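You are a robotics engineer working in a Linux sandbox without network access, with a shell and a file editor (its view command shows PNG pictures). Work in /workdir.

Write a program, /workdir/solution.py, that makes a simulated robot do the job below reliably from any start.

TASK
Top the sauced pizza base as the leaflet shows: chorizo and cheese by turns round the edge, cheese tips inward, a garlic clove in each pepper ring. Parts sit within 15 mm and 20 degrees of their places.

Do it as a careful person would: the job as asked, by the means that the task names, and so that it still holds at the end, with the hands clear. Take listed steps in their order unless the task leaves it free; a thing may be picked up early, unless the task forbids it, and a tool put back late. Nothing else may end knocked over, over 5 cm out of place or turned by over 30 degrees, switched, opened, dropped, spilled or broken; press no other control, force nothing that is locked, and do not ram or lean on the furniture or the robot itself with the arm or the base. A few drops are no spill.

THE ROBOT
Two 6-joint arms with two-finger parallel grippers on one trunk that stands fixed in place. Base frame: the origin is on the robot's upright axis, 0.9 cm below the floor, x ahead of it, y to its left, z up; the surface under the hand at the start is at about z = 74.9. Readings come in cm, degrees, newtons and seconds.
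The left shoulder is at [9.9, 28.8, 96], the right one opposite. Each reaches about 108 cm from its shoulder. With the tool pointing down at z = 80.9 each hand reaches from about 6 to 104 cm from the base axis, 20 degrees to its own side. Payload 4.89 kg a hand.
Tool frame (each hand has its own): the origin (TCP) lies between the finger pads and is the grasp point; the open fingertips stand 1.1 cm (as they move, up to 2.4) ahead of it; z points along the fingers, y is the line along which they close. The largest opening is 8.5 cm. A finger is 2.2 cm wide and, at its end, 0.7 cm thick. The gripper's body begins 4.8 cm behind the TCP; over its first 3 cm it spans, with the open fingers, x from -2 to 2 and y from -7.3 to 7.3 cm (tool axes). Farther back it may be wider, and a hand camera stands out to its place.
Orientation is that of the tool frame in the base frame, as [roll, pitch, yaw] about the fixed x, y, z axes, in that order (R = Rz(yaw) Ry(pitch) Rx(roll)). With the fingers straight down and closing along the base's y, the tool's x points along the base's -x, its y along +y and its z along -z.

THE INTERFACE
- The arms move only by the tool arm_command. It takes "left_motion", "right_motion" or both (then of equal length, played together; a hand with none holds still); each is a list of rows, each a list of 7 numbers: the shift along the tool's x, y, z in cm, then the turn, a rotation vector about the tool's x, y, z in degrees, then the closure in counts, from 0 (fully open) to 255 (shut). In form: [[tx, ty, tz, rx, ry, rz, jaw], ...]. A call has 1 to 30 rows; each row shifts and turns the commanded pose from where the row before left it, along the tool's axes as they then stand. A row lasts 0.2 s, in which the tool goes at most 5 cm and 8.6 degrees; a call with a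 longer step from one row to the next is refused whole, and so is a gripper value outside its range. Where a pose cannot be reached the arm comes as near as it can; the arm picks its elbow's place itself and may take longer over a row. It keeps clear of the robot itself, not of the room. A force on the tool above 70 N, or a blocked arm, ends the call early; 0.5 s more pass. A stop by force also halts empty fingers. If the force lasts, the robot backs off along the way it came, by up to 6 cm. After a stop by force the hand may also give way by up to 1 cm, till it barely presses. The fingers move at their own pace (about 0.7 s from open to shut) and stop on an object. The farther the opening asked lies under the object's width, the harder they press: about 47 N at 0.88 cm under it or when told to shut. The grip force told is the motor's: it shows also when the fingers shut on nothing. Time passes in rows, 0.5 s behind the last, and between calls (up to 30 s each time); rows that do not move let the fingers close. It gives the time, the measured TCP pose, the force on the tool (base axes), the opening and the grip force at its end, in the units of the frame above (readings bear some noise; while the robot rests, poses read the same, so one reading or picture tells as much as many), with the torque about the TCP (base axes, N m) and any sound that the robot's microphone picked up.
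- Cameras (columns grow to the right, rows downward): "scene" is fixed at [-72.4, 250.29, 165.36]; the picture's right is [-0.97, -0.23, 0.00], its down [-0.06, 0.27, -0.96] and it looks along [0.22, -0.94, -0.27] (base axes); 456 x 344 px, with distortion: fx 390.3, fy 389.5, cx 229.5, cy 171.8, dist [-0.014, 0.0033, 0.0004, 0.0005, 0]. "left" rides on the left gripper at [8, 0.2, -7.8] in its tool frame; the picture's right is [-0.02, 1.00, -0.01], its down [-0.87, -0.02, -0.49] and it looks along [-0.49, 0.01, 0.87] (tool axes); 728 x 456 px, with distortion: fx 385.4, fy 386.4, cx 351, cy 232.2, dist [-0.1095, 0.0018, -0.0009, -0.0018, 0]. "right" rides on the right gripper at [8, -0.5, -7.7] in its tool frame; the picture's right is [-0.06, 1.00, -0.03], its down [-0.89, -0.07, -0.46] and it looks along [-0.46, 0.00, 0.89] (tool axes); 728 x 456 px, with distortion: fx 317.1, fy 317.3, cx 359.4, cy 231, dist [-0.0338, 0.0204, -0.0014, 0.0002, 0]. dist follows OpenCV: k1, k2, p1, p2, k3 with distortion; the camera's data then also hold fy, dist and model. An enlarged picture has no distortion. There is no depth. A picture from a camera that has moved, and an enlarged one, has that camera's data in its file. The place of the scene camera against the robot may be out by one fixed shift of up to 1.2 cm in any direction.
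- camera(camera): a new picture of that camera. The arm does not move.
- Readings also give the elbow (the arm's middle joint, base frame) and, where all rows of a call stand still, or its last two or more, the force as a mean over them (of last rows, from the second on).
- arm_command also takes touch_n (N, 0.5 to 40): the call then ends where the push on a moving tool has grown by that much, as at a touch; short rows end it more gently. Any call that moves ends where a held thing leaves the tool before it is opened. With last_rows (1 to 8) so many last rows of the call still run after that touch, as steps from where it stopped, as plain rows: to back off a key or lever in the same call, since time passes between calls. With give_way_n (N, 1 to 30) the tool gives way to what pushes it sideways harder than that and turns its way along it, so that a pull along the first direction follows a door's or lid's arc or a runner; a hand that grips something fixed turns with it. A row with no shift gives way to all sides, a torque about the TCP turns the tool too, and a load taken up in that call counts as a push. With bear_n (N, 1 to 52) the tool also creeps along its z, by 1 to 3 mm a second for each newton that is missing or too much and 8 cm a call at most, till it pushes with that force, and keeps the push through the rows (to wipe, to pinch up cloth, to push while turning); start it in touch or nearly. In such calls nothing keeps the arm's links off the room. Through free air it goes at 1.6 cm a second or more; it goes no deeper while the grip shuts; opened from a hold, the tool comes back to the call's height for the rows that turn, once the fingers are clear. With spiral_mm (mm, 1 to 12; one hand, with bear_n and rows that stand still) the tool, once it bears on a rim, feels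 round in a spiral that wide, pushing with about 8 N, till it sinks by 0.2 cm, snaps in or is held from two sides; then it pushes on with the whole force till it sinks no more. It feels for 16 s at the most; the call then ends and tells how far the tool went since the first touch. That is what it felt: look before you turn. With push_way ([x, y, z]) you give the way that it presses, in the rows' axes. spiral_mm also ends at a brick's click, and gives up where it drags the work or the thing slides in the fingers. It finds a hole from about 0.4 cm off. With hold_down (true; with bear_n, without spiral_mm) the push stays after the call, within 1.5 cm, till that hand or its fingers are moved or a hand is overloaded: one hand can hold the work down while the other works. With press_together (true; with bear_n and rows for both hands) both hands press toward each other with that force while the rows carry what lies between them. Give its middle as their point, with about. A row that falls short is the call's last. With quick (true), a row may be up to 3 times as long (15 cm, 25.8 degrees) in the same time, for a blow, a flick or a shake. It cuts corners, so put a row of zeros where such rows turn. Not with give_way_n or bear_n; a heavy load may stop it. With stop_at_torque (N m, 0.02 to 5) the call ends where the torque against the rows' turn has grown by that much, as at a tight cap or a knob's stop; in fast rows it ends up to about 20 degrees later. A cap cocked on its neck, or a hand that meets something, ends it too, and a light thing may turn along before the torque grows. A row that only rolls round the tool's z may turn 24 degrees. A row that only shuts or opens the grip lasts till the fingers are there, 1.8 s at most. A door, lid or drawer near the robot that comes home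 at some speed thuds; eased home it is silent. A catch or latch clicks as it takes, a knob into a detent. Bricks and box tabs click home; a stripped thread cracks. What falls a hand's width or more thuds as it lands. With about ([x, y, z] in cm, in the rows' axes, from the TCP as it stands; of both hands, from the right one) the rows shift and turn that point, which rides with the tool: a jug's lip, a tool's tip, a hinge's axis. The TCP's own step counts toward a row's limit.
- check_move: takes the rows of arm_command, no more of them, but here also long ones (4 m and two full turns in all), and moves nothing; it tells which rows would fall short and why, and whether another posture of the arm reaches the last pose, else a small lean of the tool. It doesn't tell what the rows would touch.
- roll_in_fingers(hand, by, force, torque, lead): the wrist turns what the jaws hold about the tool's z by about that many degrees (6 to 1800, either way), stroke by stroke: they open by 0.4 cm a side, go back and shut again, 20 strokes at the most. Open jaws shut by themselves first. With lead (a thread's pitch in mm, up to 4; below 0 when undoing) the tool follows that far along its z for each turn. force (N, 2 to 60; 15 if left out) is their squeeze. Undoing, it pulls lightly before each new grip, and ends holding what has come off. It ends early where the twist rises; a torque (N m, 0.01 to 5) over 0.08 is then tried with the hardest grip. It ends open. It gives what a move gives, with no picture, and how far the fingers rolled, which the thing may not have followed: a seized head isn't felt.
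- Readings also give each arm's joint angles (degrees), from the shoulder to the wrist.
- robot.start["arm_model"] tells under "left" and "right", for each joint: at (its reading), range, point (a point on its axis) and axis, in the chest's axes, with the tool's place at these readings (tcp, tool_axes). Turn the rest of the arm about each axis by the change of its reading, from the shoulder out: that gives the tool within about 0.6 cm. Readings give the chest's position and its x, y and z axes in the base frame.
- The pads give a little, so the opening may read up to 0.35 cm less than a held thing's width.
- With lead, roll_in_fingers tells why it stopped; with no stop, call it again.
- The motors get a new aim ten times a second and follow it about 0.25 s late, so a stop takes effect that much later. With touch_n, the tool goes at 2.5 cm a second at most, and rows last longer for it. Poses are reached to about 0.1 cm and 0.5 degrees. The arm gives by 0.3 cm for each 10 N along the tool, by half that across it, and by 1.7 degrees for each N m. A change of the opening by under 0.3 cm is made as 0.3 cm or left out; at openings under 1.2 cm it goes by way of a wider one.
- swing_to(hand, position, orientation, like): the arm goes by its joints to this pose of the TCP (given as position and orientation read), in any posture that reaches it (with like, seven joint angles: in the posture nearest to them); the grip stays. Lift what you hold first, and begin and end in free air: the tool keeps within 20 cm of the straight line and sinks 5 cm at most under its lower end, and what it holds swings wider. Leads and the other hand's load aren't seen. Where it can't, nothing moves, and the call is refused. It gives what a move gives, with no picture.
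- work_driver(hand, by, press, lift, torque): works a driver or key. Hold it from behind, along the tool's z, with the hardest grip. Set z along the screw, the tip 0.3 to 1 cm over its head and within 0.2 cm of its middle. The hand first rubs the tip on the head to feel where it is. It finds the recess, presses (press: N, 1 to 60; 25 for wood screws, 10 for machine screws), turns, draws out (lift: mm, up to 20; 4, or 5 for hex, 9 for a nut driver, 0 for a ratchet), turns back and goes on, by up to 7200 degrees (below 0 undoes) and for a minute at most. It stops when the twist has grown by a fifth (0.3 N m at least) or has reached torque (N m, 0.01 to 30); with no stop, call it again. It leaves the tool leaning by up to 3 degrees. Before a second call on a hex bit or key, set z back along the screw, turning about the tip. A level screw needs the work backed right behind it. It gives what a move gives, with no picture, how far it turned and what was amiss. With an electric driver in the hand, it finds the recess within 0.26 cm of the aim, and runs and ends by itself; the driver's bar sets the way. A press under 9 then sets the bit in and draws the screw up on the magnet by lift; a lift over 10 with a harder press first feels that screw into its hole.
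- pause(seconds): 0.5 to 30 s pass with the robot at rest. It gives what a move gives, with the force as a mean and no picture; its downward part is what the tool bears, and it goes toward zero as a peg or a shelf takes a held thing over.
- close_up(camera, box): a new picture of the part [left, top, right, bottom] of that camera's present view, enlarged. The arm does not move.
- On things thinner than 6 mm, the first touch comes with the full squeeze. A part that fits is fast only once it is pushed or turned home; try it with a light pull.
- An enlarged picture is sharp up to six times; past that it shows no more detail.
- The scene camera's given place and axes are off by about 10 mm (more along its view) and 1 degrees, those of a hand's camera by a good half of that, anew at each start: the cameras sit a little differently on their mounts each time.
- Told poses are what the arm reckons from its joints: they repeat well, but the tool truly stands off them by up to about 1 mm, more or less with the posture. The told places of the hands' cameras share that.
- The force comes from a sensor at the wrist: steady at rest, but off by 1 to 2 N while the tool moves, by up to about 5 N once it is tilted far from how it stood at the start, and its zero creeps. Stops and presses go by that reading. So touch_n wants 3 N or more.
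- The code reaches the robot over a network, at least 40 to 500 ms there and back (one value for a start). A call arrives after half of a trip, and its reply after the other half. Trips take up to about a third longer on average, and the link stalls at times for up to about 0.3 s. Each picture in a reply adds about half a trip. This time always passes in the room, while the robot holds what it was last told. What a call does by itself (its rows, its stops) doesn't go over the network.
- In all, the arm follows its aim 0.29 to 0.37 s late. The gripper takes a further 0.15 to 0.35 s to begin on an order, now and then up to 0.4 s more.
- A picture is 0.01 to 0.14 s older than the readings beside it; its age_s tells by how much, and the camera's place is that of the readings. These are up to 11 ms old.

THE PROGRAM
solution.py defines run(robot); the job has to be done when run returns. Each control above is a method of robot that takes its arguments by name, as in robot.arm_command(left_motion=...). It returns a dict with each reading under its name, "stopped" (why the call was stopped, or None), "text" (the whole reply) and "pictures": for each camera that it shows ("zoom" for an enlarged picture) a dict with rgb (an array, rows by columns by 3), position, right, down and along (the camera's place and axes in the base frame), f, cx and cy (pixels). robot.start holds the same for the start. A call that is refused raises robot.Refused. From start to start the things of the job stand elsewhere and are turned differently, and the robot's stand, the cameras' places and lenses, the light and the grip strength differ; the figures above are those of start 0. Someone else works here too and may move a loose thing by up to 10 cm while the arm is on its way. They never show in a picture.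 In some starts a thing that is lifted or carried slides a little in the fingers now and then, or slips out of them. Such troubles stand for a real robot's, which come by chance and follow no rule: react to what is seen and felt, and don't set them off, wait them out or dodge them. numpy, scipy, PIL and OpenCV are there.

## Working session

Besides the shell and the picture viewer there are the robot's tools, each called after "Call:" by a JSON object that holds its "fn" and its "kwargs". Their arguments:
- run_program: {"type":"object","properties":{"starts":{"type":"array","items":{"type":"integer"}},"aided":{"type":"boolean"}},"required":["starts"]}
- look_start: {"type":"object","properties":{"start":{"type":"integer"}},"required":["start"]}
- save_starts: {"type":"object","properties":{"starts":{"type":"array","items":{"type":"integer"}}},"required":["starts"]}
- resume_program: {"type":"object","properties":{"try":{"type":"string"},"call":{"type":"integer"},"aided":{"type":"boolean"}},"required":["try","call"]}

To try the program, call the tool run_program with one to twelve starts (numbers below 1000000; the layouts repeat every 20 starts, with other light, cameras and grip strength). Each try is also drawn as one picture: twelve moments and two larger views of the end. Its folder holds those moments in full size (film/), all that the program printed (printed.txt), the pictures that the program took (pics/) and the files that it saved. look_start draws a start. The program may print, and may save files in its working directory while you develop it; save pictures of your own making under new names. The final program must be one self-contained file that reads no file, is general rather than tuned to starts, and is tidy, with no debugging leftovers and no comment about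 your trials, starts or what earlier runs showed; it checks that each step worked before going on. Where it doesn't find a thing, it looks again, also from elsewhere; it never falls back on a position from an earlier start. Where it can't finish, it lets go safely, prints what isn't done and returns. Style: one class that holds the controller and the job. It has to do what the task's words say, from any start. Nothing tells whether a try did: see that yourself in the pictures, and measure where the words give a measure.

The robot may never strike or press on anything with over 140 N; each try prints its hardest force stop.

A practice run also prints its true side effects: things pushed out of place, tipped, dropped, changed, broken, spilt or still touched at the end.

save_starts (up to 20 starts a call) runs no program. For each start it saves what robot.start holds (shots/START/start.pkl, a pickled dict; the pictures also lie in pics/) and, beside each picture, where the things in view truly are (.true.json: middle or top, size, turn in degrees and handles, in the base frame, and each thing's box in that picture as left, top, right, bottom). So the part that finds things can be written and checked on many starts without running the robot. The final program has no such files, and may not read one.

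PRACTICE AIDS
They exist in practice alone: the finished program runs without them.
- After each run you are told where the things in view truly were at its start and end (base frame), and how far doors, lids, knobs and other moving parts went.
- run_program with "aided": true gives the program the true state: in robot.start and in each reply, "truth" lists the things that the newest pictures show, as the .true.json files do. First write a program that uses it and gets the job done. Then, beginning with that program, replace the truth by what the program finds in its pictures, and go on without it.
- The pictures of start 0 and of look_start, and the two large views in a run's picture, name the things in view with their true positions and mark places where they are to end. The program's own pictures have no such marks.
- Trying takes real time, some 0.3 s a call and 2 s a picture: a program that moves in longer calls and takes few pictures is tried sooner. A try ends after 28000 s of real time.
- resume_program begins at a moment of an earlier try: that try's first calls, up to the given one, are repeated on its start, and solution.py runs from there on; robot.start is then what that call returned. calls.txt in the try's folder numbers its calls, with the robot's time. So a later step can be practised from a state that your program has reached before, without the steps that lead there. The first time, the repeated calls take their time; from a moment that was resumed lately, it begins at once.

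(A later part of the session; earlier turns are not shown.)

View /workdir/dev/t.png

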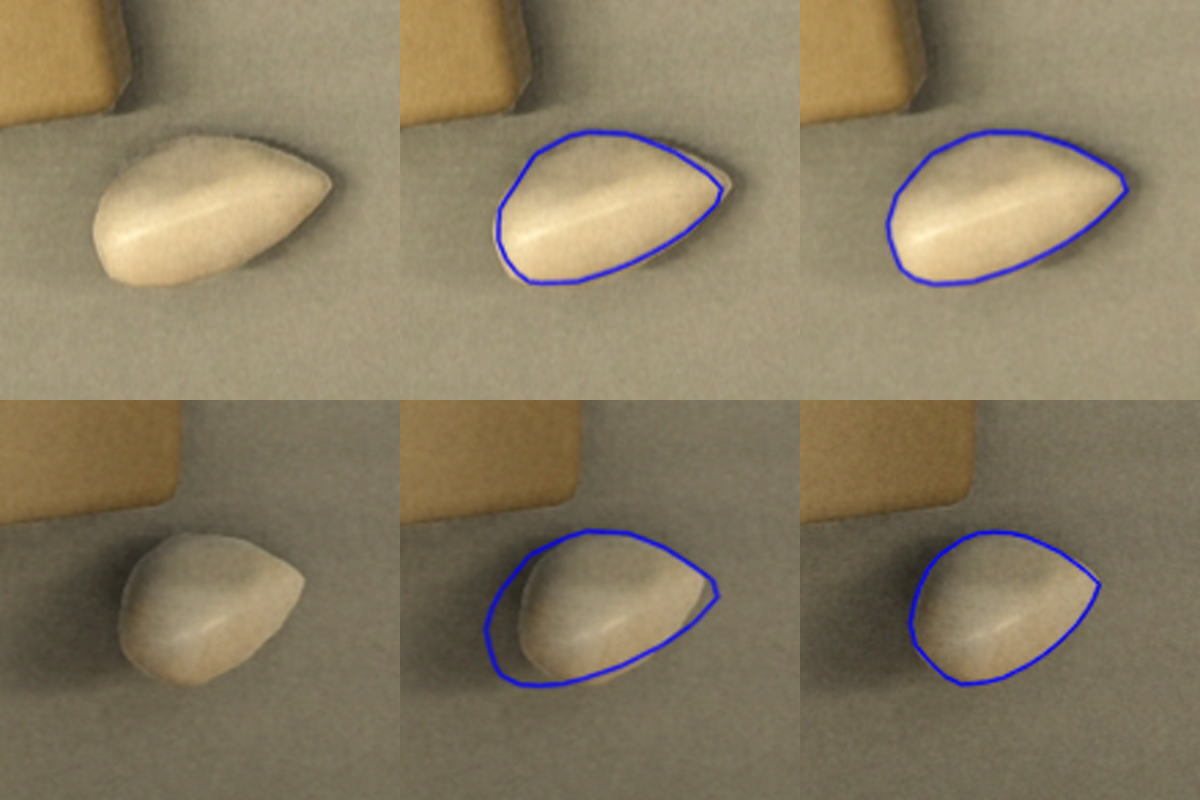

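```bash
cd /workdir && wc -l dev/p*.py && cat dev/mk.sh
```

```text
  269 dev/p1_geo.py
  676 dev/p2_vision.py
  393 dev/p3_ctl.py
  324 dev/p4_job.py
 1662 total
cd /workdir/dev; cat p[0-9]_*.py "$@" | grep -v "#DEV" > ../solution.py; python3 -c "exec(open('/workdir/solution.py').read())"
```

```bash
cd /workdir/dev && cat p1_geo.py p2_vision.py
```

```text
"""Top a sauced pizza base as its leaflet shows.

Lengths are in cm, angles in degrees and forces in newtons, all in the robot's base frame.
The toppings' shapes are given for a sauce disc of radius SAUCE_RADIUS and scale with it.
"""
from functools import lru_cache, partial
from itertools import combinations, product
from types import SimpleNamespace

import cv2
import numpy as np
from scipy.ndimage import gaussian_filter, gaussian_filter1d
from scipy.optimize import least_squares
from scipy.spatial import ConvexHull
from scipy.spatial.transform import Rotation

SIDE = {"left": 1, "right": -1}
UP = np.array([0.0, 0.0, 1.0])
COMPASS = np.array([(np.cos(angle), np.sin(angle), 0.0) for angle in np.arange(8) * np.pi / 4])
FINGERS_DOWN = np.diag([-1.0, 1.0, -1.0])
WORK_AREA = (24.0, -72.0, 122.0, 72.0)
RELIEF_DENSITY = 8
NOMINAL_TABLE = 74.9
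WIDE_OPEN = 8.5
FREE_SIGHT = np.array([-np.sin(0.3), 0.0, np.cos(0.3)])
JOINT_SHELL = 7.0 * Rotation.create_group("I").apply([0.6, 0.0, 0.8])

SAUCE_RADIUS = 13.0
SAUCE_HEIGHT = 1.27
PAN_RADIUS = 15.0
CRUST_HEIGHT = 1.5
PAN_PROFILE = ((13.2, SAUCE_HEIGHT), (14.0, SAUCE_HEIGHT + CRUST_HEIGHT), (14.5, 3.35), (PAN_RADIUS, 3.35))
BOARD_HEIGHT = 1.2
# The leaflet, in units of its width: (right, up the sheet) from the middle of its lower edge.
LEAFLET_SLOPE = 60.0
LEAFLET_LENGTH = 0.73
LEAFLET_DISCS = np.array([(-0.36, 0.46), (-0.12, 0.46), (0.12, 0.46), (0.36, 0.46),
                          (-0.36, 0.151), (-0.12, 0.146), (0.12, 0.174), (0.36, 0.164)])
LEAFLET_DISC_SIZES = np.array([(0.095, 0.078)] * 7 + [(0.095, 0.095)])
LEAFLET_ICONS = np.array([(-0.041, 0.612), (0.199, 0.612), (0.439, 0.612), (-0.281, 0.302), (-0.041, 0.302)])
INNER_CIRCLE, OUTER_CIRCLE = 4.67, 10.4

RINGS, FIRM = ("green ring", "yellow ring"), ("cheese", "garlic")
THICKNESS = {"chorizo": 0.8, "cheese": 0.9, "garlic": 1.2, "green ring": 0.9, "yellow ring": 0.9}
# How much narrower than the topping the fingers are set at first; a millimetre more would dent it.
# Rings, which a grip from outside would snap, are held by spreading the fingers inside them.
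SQUEEZE = {"chorizo": 0.065, "cheese": -0.02, "garlic": -0.02, "green ring": -0.35, "yellow ring": -0.35}
# How high the fingertips stand over what the topping lies on, the best choice first.
GRIP_HEIGHTS = {"chorizo": (0.18, 0.42), "cheese": (0.18, 0.42), "garlic": (0.2, 0.35),
                "green ring": (0.36,), "yellow ring": (0.36,)}
# Laying these a little toward the middle leaves room for the fingers at the cheese's ends.
INSET = {"chorizo": 0.0, "cheese": 0.3, "garlic": 0.25, "green ring": 0.25, "yellow ring": 0.25}
# A clove is let go this far over the sauce, so that the thick part of the fingers stays out of its ring.
CLOVE_DROP = 0.14
SYMMETRY = {"chorizo": 15, "cheese": 360, "garlic": 360, "green ring": 90, "yellow ring": 90}
PLACE_TOLERANCE, TURN_TOLERANCE = 1.0, 14.0
SEEN, SURE = 0.2, 0.3
HOVER = 4.5
PAD_WIDTH, PAD_THICKNESS = 2.2, 0.725

# Ways to hold a topping: (closing direction, point between the pads' middles, cost) in its own frame.
RING_GRIPS = [(angle, (0, 0), 0) for angle in (45, 135)] + [(angle, (0, 0), 6) for angle in (9, 81, 99, 171)]
GRIPS = {"chorizo": [(angle, (0, 0), 0) for angle in range(0, 180, 15)],
         "cheese": [(0, (0, 0), 0)] + [(angle, (1.6, 0), 60) for angle in (90, 75, 105)],
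         "garlic": [(90 + angle, (-0.1, 0), 1.4 * abs(angle)) for angle in (0, -15, 15, -30, 30)] + [(2, (0, 0.24), 50)],
         "green ring": RING_GRIPS, "yellow ring": RING_GRIPS}
# Free room beside the closed fingers, and what it costs to have no more than that.
ROOM_COSTS = ((1.3, 0), (0.9, 2), (0.65, 5), (0.45, 11), (0.3, 24), (0.15, 50))
REGRASP_COST = 35
ROLLING_RADIUS, MOST_ROLLS = 0.78, 6


# Camera places for the left hand; the right hand's are mirrored.
SWEEP = ((36, 40, 10, 0), (58, 42, 9, 0), (79, 44, 15, 3), (68, 24, 30, 14), (58, 16, 10, 0), (36, 12, 10, 0))
SWEEP_SHIFTS = ((0, 0, 0), (4, -6, -3), (-4, 7, -6))
CALIBRATION_VIEWS = (((-24, 4, 29), -30), ((-2, 22, 30), 60), ((-6, -18, 32), -110),
                     ((-12, 20, 30), -120), ((-14, -16, 30), 50), ((3, 4, 25), -20))


# ---------------------------------------------------------------- geometry

def unit(vectors):
    return vectors / np.linalg.norm(vectors, axis=-1, keepdims=True)


def heading(angle):
    """Level unit vectors at these angles from the x axis."""
    angle = np.radians(angle)
    return np.stack([np.cos(angle), np.sin(angle), np.zeros_like(angle)], axis=-1)


def bearing(vector):
    return np.degrees(np.arctan2(vector[..., 1], vector[..., 0]))


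def wrap(angle, period=360.0):
    return (angle + period / 2) % period - period / 2


def turn(rotation_vector):
    return Rotation.from_rotvec(rotation_vector, degrees=True).as_matrix()


def swing(start, end):
    """Rotation vector of the shortest turn from one direction to another."""
    axis = np.cross(start, end)
    sine = np.linalg.norm(axis)
    return axis / max(sine, 1e-12) * np.degrees(np.arctan2(sine, np.dot(start, end)))


def tilt(axes):
    """How far a frame's z axis is off the vertical."""
    return np.degrees(np.arccos(min(abs(axes[2, 2]), 1.0)))


def apart(first, second):
    """Distance as seen from above."""
    return np.linalg.norm(np.asarray(first)[..., :2] - np.asarray(second)[..., :2], axis=-1)


def level_grid(area, z, density):
    """Points of a level plane; rows run along y and columns along x."""
    x, y = np.meshgrid(area[0] + np.arange(round((area[2] - area[0]) * density)) / density,
                       area[1] + np.arange(round((area[3] - area[1]) * density)) / density)
    return np.dstack([x, y, np.full_like(x, z)]).astype(np.float32)


def height_at(relief, points):
    """The heights that a map of the work area gives under these points."""
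    cells = np.round((points[..., :2] - WORK_AREA[:2]) * RELIEF_DENSITY).astype(int)
    cells = np.clip(cells, 0, np.array(relief.shape[::-1]) - 1)
    return relief[cells[..., 1], cells[..., 0]]


def climb(score, starts, spread, rounds=10, count=40, shrink=0.8):
    """Raise score(rows of parameters) from each start by a narrowing random search.

    Returns the results and their scores, the best first.
    """
    noise = np.random.default_rng(0)
    best = np.array(starts, float, ndmin=2)
    rows, size = np.arange(len(best))[:, None], best.shape[1]
    blend = best
    for step in range(rounds):
        trials = blend[:, None] + noise.normal(size=(len(best), count, size)) * spread * shrink ** step
        trials[:, 0], trials[:, 1] = best, blend
        scores = score(trials.reshape(-1, size)).reshape(len(best), count)
        leaders = trials[rows, np.argsort(-scores, axis=1)[:, :count // 8]]
        best, blend = leaders[:, 0], leaders.mean(axis=1)
    order = np.argsort(-scores.max(axis=1))
    return best[order], scores.max(axis=1)[order]


def closure(gap):
    return float(255 * (1 - np.clip(gap / WIDE_OPEN, 0, 1)))


def fingertip(gap):
    """How far the fingertips stand ahead of the TCP; their links swing on an arc."""
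    return np.sqrt(5.75 ** 2 - (gap / 2 - 0.57) ** 2) - 3.3


def finger_boxes(gap):
    """Fingertips, pads, links and knuckles as boxes (low corner, high corner) in the tool frame."""
    tip, boxes = fingertip(gap), []
    for side in (-1, 1):
        for half_width, inner, outer, top, bottom in ((PAD_WIDTH / 2, 0.0, PAD_THICKNESS, 0.6, 0.0),
                                                      (PAD_WIDTH / 2, 0.0, PAD_THICKNESS + 0.3, 3.9, 0.6),
                                                      (1.4, 0.7, 1.5, 3.9, 1.8),
                                                      (2.0, 0.0, 3.1, 8.0, 3.7)):
            low, high = sorted((side * (gap / 2 + inner), side * (gap / 2 + outer)))
            boxes.append(((-half_width, low, tip - top), (half_width, high, tip - bottom)))
    return boxes


def box_points(low, high, spacing):
    """Points all over the faces of a box."""
    lines = [np.linspace(a, b, int(np.ceil((b - a) / spacing)) + 1) for a, b in zip(low, high)]
    points = np.stack(np.meshgrid(*lines), axis=-1).reshape(-1, 3)
    return points[(np.isclose(points, low) | np.isclose(points, high)).any(axis=1)]


@lru_cache(maxsize=256)
def hand_points(gap, margin):
    """The hand's outside in the tool frame, widened sideways by the margin."""
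    palm, flange = ((-2.8, -6.8, -11.0), (2.8, 6.8, -6.0)), ((-4.5, -4.5, -20.0), (4.5, 4.5, -10.0))
    camera = ((4.0, -3.0, -13.5), (10.8, 3.0, -7.5))
    wider = np.array([margin, margin, 0.0])
    boxes = zip(finger_boxes(gap) + [palm, flange, camera], [0.3, 0.3, 0.7, 1.0] * 2 + [2.0] * 3)
    return np.vstack([box_points(low - wider, high + wider, spacing) for (low, high), spacing in boxes])


def tool_axes(yaw, lean=(0.0, 0.0, 0.0)):
    """The tool turned about the vertical and then leant by a level rotation vector."""
    return turn(lean) @ turn(UP * yaw) @ FINGERS_DOWN


def above(pose):
    """The pose from which the hand comes down to this one, square to its closing direction."""
    position, axes = pose
    return position + HOVER * unit(UP - axes[2, 1] * axes[:, 1]), axes


# ---------------------------------------------------------------- cameras

def make_view(pictures, camera, hand, fingers):
    """A picture with its camera; `told` keeps the camera's place before calibration."""
    picture = pictures[camera]
    eye = np.array(picture["position"], float)
    axes = np.array([picture["right"], picture["down"], picture["along"]], float)
    return SimpleNamespace(
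        camera=camera, hand=hand, eye=eye, axes=axes, told=(eye, axes),
        rgb=np.ascontiguousarray(picture["rgb"], np.float32),
        focal=np.array([picture["f"], picture.get("fy", picture["f"])]),
        centre=np.array([picture["cx"], picture["cy"]]),
        dist=np.array(picture.get("dist", np.zeros(5)), float),
        fingers=fingers, clear=np.ones(picture["rgb"].shape[:2], np.uint8))


def remounted(view, error):
    """The view with the shift and turn of the camera on its mount taken into account."""
    eye, axes = view.told
    return SimpleNamespace(**{**vars(view), "eye": eye + error[:3] @ axes,
                              "axes": turn(error[3:]) @ axes})


def project(view, points):
    local = (points - view.eye) @ view.axes.T
    flat = np.clip(local[..., :2] / np.maximum(local[..., 2:], 1e-3), -1.5, 1.5)
    x, y = flat[..., 0], flat[..., 1]
    k1, k2, p1, p2, k3 = view.dist
    square = x * x + y * y
    capped = np.minimum(square, 2.5)
    radial = 1 + capped * (k1 + capped * (k2 + capped * k3))
    bent = np.stack([x * radial + 2 * p1 * x * y + p2 * (square + 2 * x * x),
                     y * radial + 2 * p2 * x * y + p1 * (square + 2 * y * y)], axis=-1)
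    return bent * view.focal + view.centre


def cast(eye, directions, z):
    """Where rays from the eye meet the level z."""
    return eye + directions * (z - eye[2]) / directions[..., 2:]


def sample(view, points):
    """The colours seen at a grid of points, and whether each point is in clear view."""
    pixels = project(view, points).astype(np.float32)
    colours = cv2.remap(view.rgb, pixels, None, cv2.INTER_LINEAR,
                        borderMode=cv2.BORDER_REPLICATE)
    ahead = unit(points - view.eye) @ view.axes[2] > 0.58
    return colours, (cv2.remap(view.clear, pixels, None, cv2.INTER_NEAREST) > 0) & ahead


def hide(view, corners, margin):
    """Mark the part of the view that a convex body with these corners covers."""
    corners = np.asarray(corners, float)
    shares = np.linspace(0, 0.5, 4)[:, None, None, None]
    points = (corners[:, None] * shares + corners[None] * (1 - shares)).reshape(-1, 3)
    points = points[(points - view.eye) @ view.axes[2] > 0.5]
    if len(points) > 2:
        hull = cv2.convexHull(project(view, points).astype(np.int32))
        cv2.fillConvexPoly(view.clear, hull, 0)
        cv2.polylines(view.clear, [hull], True, 0, int(2 * np.radians(margin) * view.focal[0]) + 1)


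def log_colour(colours):
    """Differences of this depend little on the light and on the camera's colour cast."""
    return np.log(colours + np.float32(15))


# ---------------------------------------------------------------- the pizza base

def spot_sauce(views, z):
    """Rough centre and radius of the large red disc, or None."""
    grid = level_grid(WORK_AREA, z, 2)
    red, seen = np.zeros((2, *grid.shape[:2]), np.float32)
    for view in views:
        colours, clear = sample(view, grid)
        colours = log_colour(colours)
        red += clear & (colours[..., 0] - colours[..., 1] > 0.55)
        seen += clear
    share = red / np.maximum(seen, 1)
    reach = np.hypot(*np.mgrid[-32:33, -32:33]) / 2
    best = (0.3, None)
    for radius in np.arange(10.5, 14.6, 0.5):
        disc, rim = reach < radius, (reach >= radius) & (reach < radius + 1.5)
        match = cv2.filter2D(share, -1, disc / disc.sum() - rim / rim.sum())
        band = disc & (reach > radius - 1.5)
        match += cv2.filter2D(share, -1, band / band.sum() - rim / rim.sum())
        _, peak, _, (column, row) = cv2.minMaxLoc(match / 2)
        if peak > best[0]:
            best = (peak, (grid[row, column].astype(float), radius))
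    return best[1]


def sauce_edge(view, centre, radius, span):
    """Where sauce meets crust, sought within `span` of the given circle.

    Returns rays to it in the camera's axes, and how many rays there should have been.
    """
    outward = heading(np.arange(0.0, 360.0, 3.0))
    points = centre + outward[:, None] * (radius + np.arange(-span, span, 0.02))[:, None]
    colours, clear = sample(view, points)
    redness = log_colour(colours) @ np.float32([1, -1, 0])
    rise = gaussian_filter1d(-redness if span > 1 else colours[..., 1], 4, axis=1, order=1)
    sight = unit(centre + outward * radius - view.eye)
    in_sight = clear.all(axis=1) & ((sight * outward).sum(axis=1) > -0.3) & (sight[:, 2] < -0.55)
    found = in_sight & (redness[:, :8].mean(axis=1) - redness[:, -8:].mean(axis=1) > 0.12)
    return (points[found, rise[found].argmax(axis=1)] - view.eye) @ view.axes.T, in_sight.sum()


def sauce_in_place(view, centre, radius, span):
    """False where the view shows that the sauce's edge is not within `span` of this circle."""
    edge, expected = sauce_edge(view, centre, radius, span)
    return expected < 12 or len(edge) > 0.6 * expected


def calibrate(views, centre, radius, table=None):
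    """Fit the sauce's circle and both cameras' mounting errors to its edge in all views."""
    mount = {"left": slice(4, 10), "right": slice(10, 16)}

    def misfit(guess, edges):
        parts = [0.05 * guess[4:]]
        if table is not None:
            parts.append(np.full(40, guess[2] - table - SAUCE_HEIGHT * guess[3] / SAUCE_RADIUS))
        for view, edge in zip(views, edges):
            view = remounted(view, guess[mount[view.hand]])
            parts.append(apart(cast(view.eye, edge @ view.axes, guess[2]), guess) - guess[3])
        return np.concatenate(parts)
< truncated lines 330-666 >
...(ends[index] - marks) / lengths[index])[:, None], unit(sides[index])


@lru_cache(maxsize=None)
def rim_table(kind):
    if kind == "garlic":
        return np.float32([rim_points(silhouette(CLOVE, side), 32) for side in ALL_SIDES]).swapaxes(0, 1)
    return np.float32(np.hstack([rim_points(loop, 32) for loop in LOOPS[kind]]))[:, None]


def rims(kind, scale, axes, toward_eye):
    """For toppings with these axes: points along the edges that show, their direction, and the way outward.

    The edges are a clove's silhouette, about its middle, and otherwise those of the top face, about that.
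    """
    if kind == "garlic":
        facing = np.float32(unit(toward_eye))
        local = rim_table(kind)[:, (np.einsum("pi,pij->pj", facing, axes) @ ALL_SIDES.T).argmax(axis=1)]
    else:
        facing, local = axes[:, :, 2], rim_table(kind)
    points, tangents = local @ axes.transpose(0, 2, 1)
    return points * np.float32(scale), tangents, np.cross(tangents, facing[:, None])


def pose_axes(poses):
    """Axes of toppings whose poses are (x, y, z of the edges' middle, yaw, tilt about x and y, roll, pitch)."""
    lying = Rotation.from_euler("xyz", poses[:, [6, 7, 3]], degrees=True).as_matrix()
    return turn(poses[:, [4, 5, 3]] * (1, 1, 0)) @ lying


def level_patch(view, centre, reach, density):
    """The view's log colours on a level square round the centre."""
    area = np.r_[centre[:2] - reach, centre[:2] + reach]
    colours, clear = sample(view, level_grid(area, centre[2], density))
    return SimpleNamespace(colours=log_colour(colours), clear=clear, eye=view.eye,
                           z=centre[2], origin=area[:2], density=density)


def patch_cells(patch, rays):
    """Rows and columns at which rays from the patch's eye meet it."""
    spots = patch.eye[:2] + rays[..., :2] * ((patch.z - patch.eye[2]) / rays[..., 2:])
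    cells = np.clip((spots - patch.origin) * patch.density + 0.5, 0, min(patch.clear.shape) - 1).astype(int)
    return cells[..., 1], cells[..., 0]


def slope_maps(view, centre, blurs):
    """For each blur, a patch with the slopes of its colours, as heights of steps."""
    pixel = np.linalg.norm(view.eye - centre) / view.focal[0]
    for blur in blurs:
        patch = level_patch(view, centre, 5.0, min(1.6 / blur, 36))
        colours = cv2.GaussianBlur(patch.colours, (0, 0), blur * patch.density)
        slopes = np.stack(np.gradient(colours, axis=(1, 0)), axis=2) * patch.clear[..., None, None]
        slopes[[0, -1]] = slopes[:, [0, -1]] = 0
        yield patch, np.float32(slopes * 2.5 * np.hypot(blur, pixel) * patch.density)


def slice_support(kind, contrast, scale, poses, axes, patch, slopes):
    """For each pose, the share of a flat topping's visible edges that the picture bears out."""
    toward_eye = patch.eye - poses[:, :3]
    rim, tangents, normals = rims(kind, scale, axes, toward_eye)
    sight = rim - np.float32(toward_eye[:, None])
    across = unit(np.cross(sight, tangents)[..., :2] + np.float32(1e-6))

    def response(rays):
        slope = slopes[patch_cells(patch, rays)]
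        over = slope[..., 0, :] * across[..., :1] + slope[..., 1, :] * across[..., 1:]
        step = np.einsum("...c,...c", over, over)
        stray = np.maximum(np.einsum("...dc,...dc", slope, slope) - step, 0)
        return np.sqrt(step) / (np.sqrt(step + 16 * stray) + 0.2), over

    upper, over = response(sight)
    edges = upper * (0.65 - 0.35 * np.tanh(12 * (over @ np.float32(contrast))))
    lower, _ = response(sight - axes[:, None, :, 2] * np.float32(THICKNESS[kind] * scale))
    facing = np.clip(-8 * np.einsum("...c,...c", unit(sight), normals) - 0.4, 0, 1)
    share = 0.7 if kind == "chorizo" else 0.3
    return (edges + facing * (share * lower + (1 - share) * (upper if kind == "cheese" else edges) - edges)).mean(axis=1)


@lru_cache(maxsize=None)
def line_filters():
    """For each direction, a filter for thin lines and one for sharp steps; both ignore soft shading."""
    y, x = np.mgrid[-9:10, -9:10]
    filters = []
    for (cosine, sine, _), power in product(heading(np.arange(LINE_DIRECTIONS) * 180 / LINE_DIRECTIONS), (0, 1)):
        across, along = x * cosine + y * sine, y * cosine - x * sine
        bells = [np.exp(-(across / width) ** 2 / 2 - (along / 3.6) ** 2 / 2) for width in (0.9, 1.8)]
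        sharp, soft = (bell * across ** power / (bell * across ** (2 * power)).sum() for bell in bells)
        filters.append(np.float32((sharp - soft) / np.linalg.norm(sharp - soft) * (0.6, 1.0)[power]))
    return filters


def line_maps(view, centre, blurs):
    """For each blur, a patch with how surely a sharp edge, however faint, runs in each direction."""
    patch = level_patch(view, centre, 3.0, min(1.5 * view.focal[0] / np.linalg.norm(view.eye - centre), 36))
    grey = patch.colours @ np.float32([0.1, 0.6, 0.3])
    energy = np.array([cv2.filter2D(grey, -1, kernel) ** 2 for kernel in line_filters()])
    energy = energy[::2] + energy[1::2]
    peak = cv2.dilate(energy.max(axis=0), cv2.getStructuringElement(cv2.MORPH_ELLIPSE, (7, 7)))
    lines = patch.clear * energy / (peak + 8 * np.median(energy) + 1e-6)
    for blur in blurs:
        yield patch, np.array([cv2.GaussianBlur(line, (0, 0), 0.75 * blur * patch.density) for line in lines])


def clove_support(scale, poses, axes, patch, lines):
    """For each pose, how well the picture bears out a clove's silhouette; its weakest arcs count most."""
    toward_eye = patch.eye - poses[:, :3]
    rim, tangents, _ = rims("garlic", scale, axes, toward_eye)
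    sight = rim - np.float32(toward_eye[:, None])
    direction = np.round(bearing(np.cross(sight, tangents)) * LINE_DIRECTIONS / 180).astype(int) % LINE_DIRECTIONS
    arcs = lines[(direction, *patch_cells(patch, sight))].reshape(len(poses), 8, -1).mean(axis=2)
    return 0.9 * (1 / (1 / (arcs + 0.15)).mean(axis=1) - 0.15)


def likeness(piece, views, scale, faint=0.07):
    """A factor for a piece's score: 0 unless it has its kind's hue and stands out on all sides.

    Edges as `faint` as given halve it. It also makes up for the share of the edges that is hidden.
    """
    kind, hues, steps, shown = piece.kind, [], [], []
    middle = piece.centre + piece.axes[:, 2] * EDGE_HEIGHT[kind] * scale
    for view in views:
        (rim,), _, (outward,) = rims(kind, scale, piece.axes[None], (view.eye - middle)[None])
        face = rim - 0.17 * outward if kind in RINGS else 0.55 * rim
        crossings = rim + outward * np.linspace(-0.25, 0.625, 8)[:, None, None]
        colours, clear = sample(view, middle + np.vstack([[face, rim], crossings]))
        shown.append(clear[1].mean())
        if shown[-1] > 0.15:
            colours = log_colour(colours[:, clear[1]]) - view.grey
            hues.append(np.median(colours[0], axis=0))
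            steps.append(np.percentile(np.ptp(colours[2:], axis=0).max(axis=1), 15))
    if not hues:
        return 0.0
    red, green, blue = np.mean(hues, axis=0)
    slacks = ZOOM_HUE_SLACK * (views[0].camera == "zoom")
    for hue, (low, high), slack in zip((red - green, green - blue, green), HUES[kind], slacks):
        if not low - slack < hue < high + slack:
            return 0.0
    return np.mean(steps) / (np.mean(steps) + faint) / max(np.mean(shown), 0.5)


def fit_topping(guess, views, pizza, ground, search):
    """Refine a topping's pose against its edges in the views.

    The search is "quick", "thorough", or "level", which keeps the height and the tilt.
    How far a clove has rolled off its proper face is given apart from its axes; it takes two views to tell.
    """
    kind, scale, clove = guess.kind, pizza.scale, guess.kind == "garlic"
    rise = EDGE_HEIGHT[kind] * scale
    top = guess.centre + guess.axes[:, 2] * rise
    levels = height_at(ground, guess.centre + 0.8 * COMPASS) + THICKNESS[kind] * scale / 2 + rise
    contrast = CONTRAST[kind][int(apart(top, pizza.centre) < SAUCE_RADIUS * scale)]
    make_maps, support = (line_maps, clove_support) if clove else (slope_maps, partial(slice_support, kind, contrast))
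    stages = list(zip(*[make_maps(view, top, (0.1,) if search == "quick" else (0.14, 0.07, 0.03)) for view in views]))
    spread = np.r_[0.2, 0.2, 0.3, 10, (4, 4) if clove else (9, 9), 0, 0]
    slant = swing(UP, guess.axes[:, 2])
    yaw = bearing(turn(-slant) @ guess.axes[:, 0])
    if search == "level":
        spread[[2, 4, 5]] = 0
        stances = [(top + shift, slant) for shift in [0, *(0.45 * COMPASS[::2])]]
    else:
        stances = [(top, slant), (np.r_[top[:2], levels.max()], np.zeros(3))]

    def plausible(maps, poses):
        axes = np.float32(pose_axes(poses))
        return (np.mean([support(scale, poses, axes, *edges) for edges in maps], axis=0)
                - 0.0008 * np.minimum(np.hypot(poses[:, 4], poses[:, 5]), 40 if clove else 10)
                - 0.3 * np.maximum(levels.min() - 0.2 - poses[:, 2], 0)
                - 0.08 * (clove and len(views) == 1) * (abs(wrap(poses[:, 3] - yaw)) > 30))

    def settle(poses):
        for maps, keep, share in zip(stages, (None, 8, 4), (1, 0.6, 0.25)):
            distinct = [pose for index, pose in enumerate(poses)
                        if not any((abs(pose - other) <= spread * 0.6).all() for other in poses[:index])]
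            poses, scores = climb(partial(plausible, maps), distinct[:keep], spread * share, 12, shrink=0.87)
        return scores[0], poses[0]

    rolls = CLOVE_FACES if clove and len(views) > 1 and search != "quick" else [guess.roll]
    results = [settle([np.r_[place, yaw + extra, lean[:2], roll, CLOVE_FACES[roll]]
                       for (place, lean), extra in product(stances, YAW_STARTS[kind])]) for roll in rolls]
    if search == "thorough" and not clove:
        first = results[0][1]
        results.append(settle([
            np.r_[first[:2] + shift * np.cross(axis, UP)[:2], levels.min() + angle / 60,
                  first[3] + extra, angle * axis[:2], 0, 0]
            for angle, axis, shift, extra in product((24, 44), COMPASS, (-0.2, 0.2), YAW_STARTS[kind])]))
    score, pose = max(results, key=lambda result: result[0])
    level = levels[abs(levels - pose[2]).argmin()]
    if np.hypot(*pose[4:6]) < (15 if clove else 9) and abs(pose[2] - level) < 0.33:
        pose[[2, 4, 5]] = level, 0, 0
    axes, unrolled = pose_axes(np.array([pose, np.r_[pose[:6], 0, 0]]))
    piece = topping(kind, pose[:3] - axes[:, 2] * rise, axes, roll=round(pose[6]))
    piece.raw, piece.all = score, results  #DEV
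    piece.score, piece.axes = score * likeness(piece, views, scale, 0.003 if clove else 0.07), unrolled
    return piece


def topping(kind, centre, axes, roll=0, **more):
    return SimpleNamespace(kind=kind, centre=centre, axes=axes, roll=roll, **more)


def body_points(piece, scale):
    return piece.centre + scale * BODY[piece.kind] @ piece.axes.T


def matches(piece, model, tolerance):
    """Whether a topping lies where and as the model does."""
    relative = model.axes.T @ piece.axes
    angles = (tilt(relative), abs(wrap(bearing(relative[:, 0]), SYMMETRY[piece.kind])))
    return np.linalg.norm(piece.centre - model.centre) < tolerance and max(angles) < TURN_TOLERANCE


def overlap(first, second, scale):
    """Whether two toppings claim the same room; a clove has room inside a ring."""
    distance, kinds = apart(first.centre, second.centre) / scale, {first.kind, second.kind}
    if "garlic" in kinds and kinds & set(RINGS):
        return False
    return distance < (1.2 if kinds == {"garlic"} else 2.0)


def find_toppings(views, pizza, ground, known):
    """The toppings that the views show besides the known ones, the most certain first."""
    fitted = []
    for guess in spot_toppings(views, WORK_AREA, ground.min(), pizza):
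        nearest = sorted((view for view in views if sample(view, (guess.centre + COMPASS)[None])[1].mean() > 0.6),
                         key=lambda view: np.linalg.norm(view.eye - guess.centre))[:3]
        if nearest and guess.score * likeness(guess, nearest, pizza.scale) > 0.16:
            piece = fit_topping(guess, nearest, pizza, ground, "quick")
            piece.score *= min(1.0, 0.45 + guess.score)
            if piece.score > 0.15:
                fitted.append(piece)
    found = []
    for piece in sorted(fitted, key=lambda piece: -piece.score - 0.3 * (piece.kind in RINGS)):
        if not any(overlap(piece, other, pizza.scale) for other in known + found):
            found.append(piece)
    return found


def pad_section(lean, depth):
    """Where a leant pad's level section begins and ends, this far over its low corner and counted from that."""
    slope = np.tan(np.radians(abs(lean)))
    return -depth * slope, min(PAD_WIDTH * np.cos(np.radians(lean)), depth / max(slope, 1e-6))


@lru_cache(maxsize=None)
def grasps(kind, scale):
    """Tool poses that hold a topping, in its own frame, the cheapest first.

    A grasp's width is the gap at which the fingers first touch the topping. It costs more
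    where that depends on how well the pads are placed. Unless it is steady, the topping turns in it.
    """
    outline = scale * rim_points(silhouette(BODY[kind] * (1, 1, 0)), 400)[0]
    thickness, found = THICKNESS[kind] * scale, []
    heights = GRIP_HEIGHTS[kind]
    for (angle, anchor, cost), twin, slide, lean, height in product(
            GRIPS[kind], (0.0, 180.0), (0.0,) if kind in RINGS else (0.0, -0.5, 0.5),
            (0, -15, 15, -30, 30, -45, 45), heights):
        closing, along = heading(angle + twin), heading(angle + twin + 90)
        middle = scale * along[:2] @ anchor + slide
        first, last = pad_section(lean, thickness - height if kind in RINGS else 0.4)
        if kind in RINGS:
            span = (np.sqrt((2.2 * scale) ** 2 - (last - first) ** 2 / 4) - PAD_THICKNESS) * np.array([-1, 1])
        else:
            sure, span, possible = (outline[abs(outline @ along - middle) < (last - first) / 2 + slack] @ closing
                                    for slack in (-0.2, 0.0, 0.3))
            cost += 100 * max(0.0, np.ptp(possible) - np.ptp(sure) - 0.05)
        width = np.ptp(span)
        axes = turn(closing * lean) @ np.column_stack([along, closing, -UP])
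        low_side = -1 if axes[2, 0] > 0 else 1
        low_corner = (along * (middle + low_side * (first + last) / 2) + closing * (span.min() + width / 2)
                      + UP * (height - thickness / 2))
        found.append(SimpleNamespace(
            position=low_corner - axes @ (low_side * PAD_WIDTH / 2, 0, fingertip(width - SQUEEZE[kind])),
            axes=axes, width=width, inside=kind in RINGS, steady=kind != "garlic" or angle == 90,
            cost=cost + (lean / 10) ** 2 + (20 * abs(slide) + 100 * (height - heights[0])) * (1 + abs(lean) / 15)))
    return sorted(found, key=lambda grasp: grasp.cost)


def loose_gap(grasp, room):
    """The gap that leaves this much room between the fingers and the topping."""
    return max(grasp.width - 1.4, 0.3) if grasp.inside else min(grasp.width + room, WIDE_OPEN)
```

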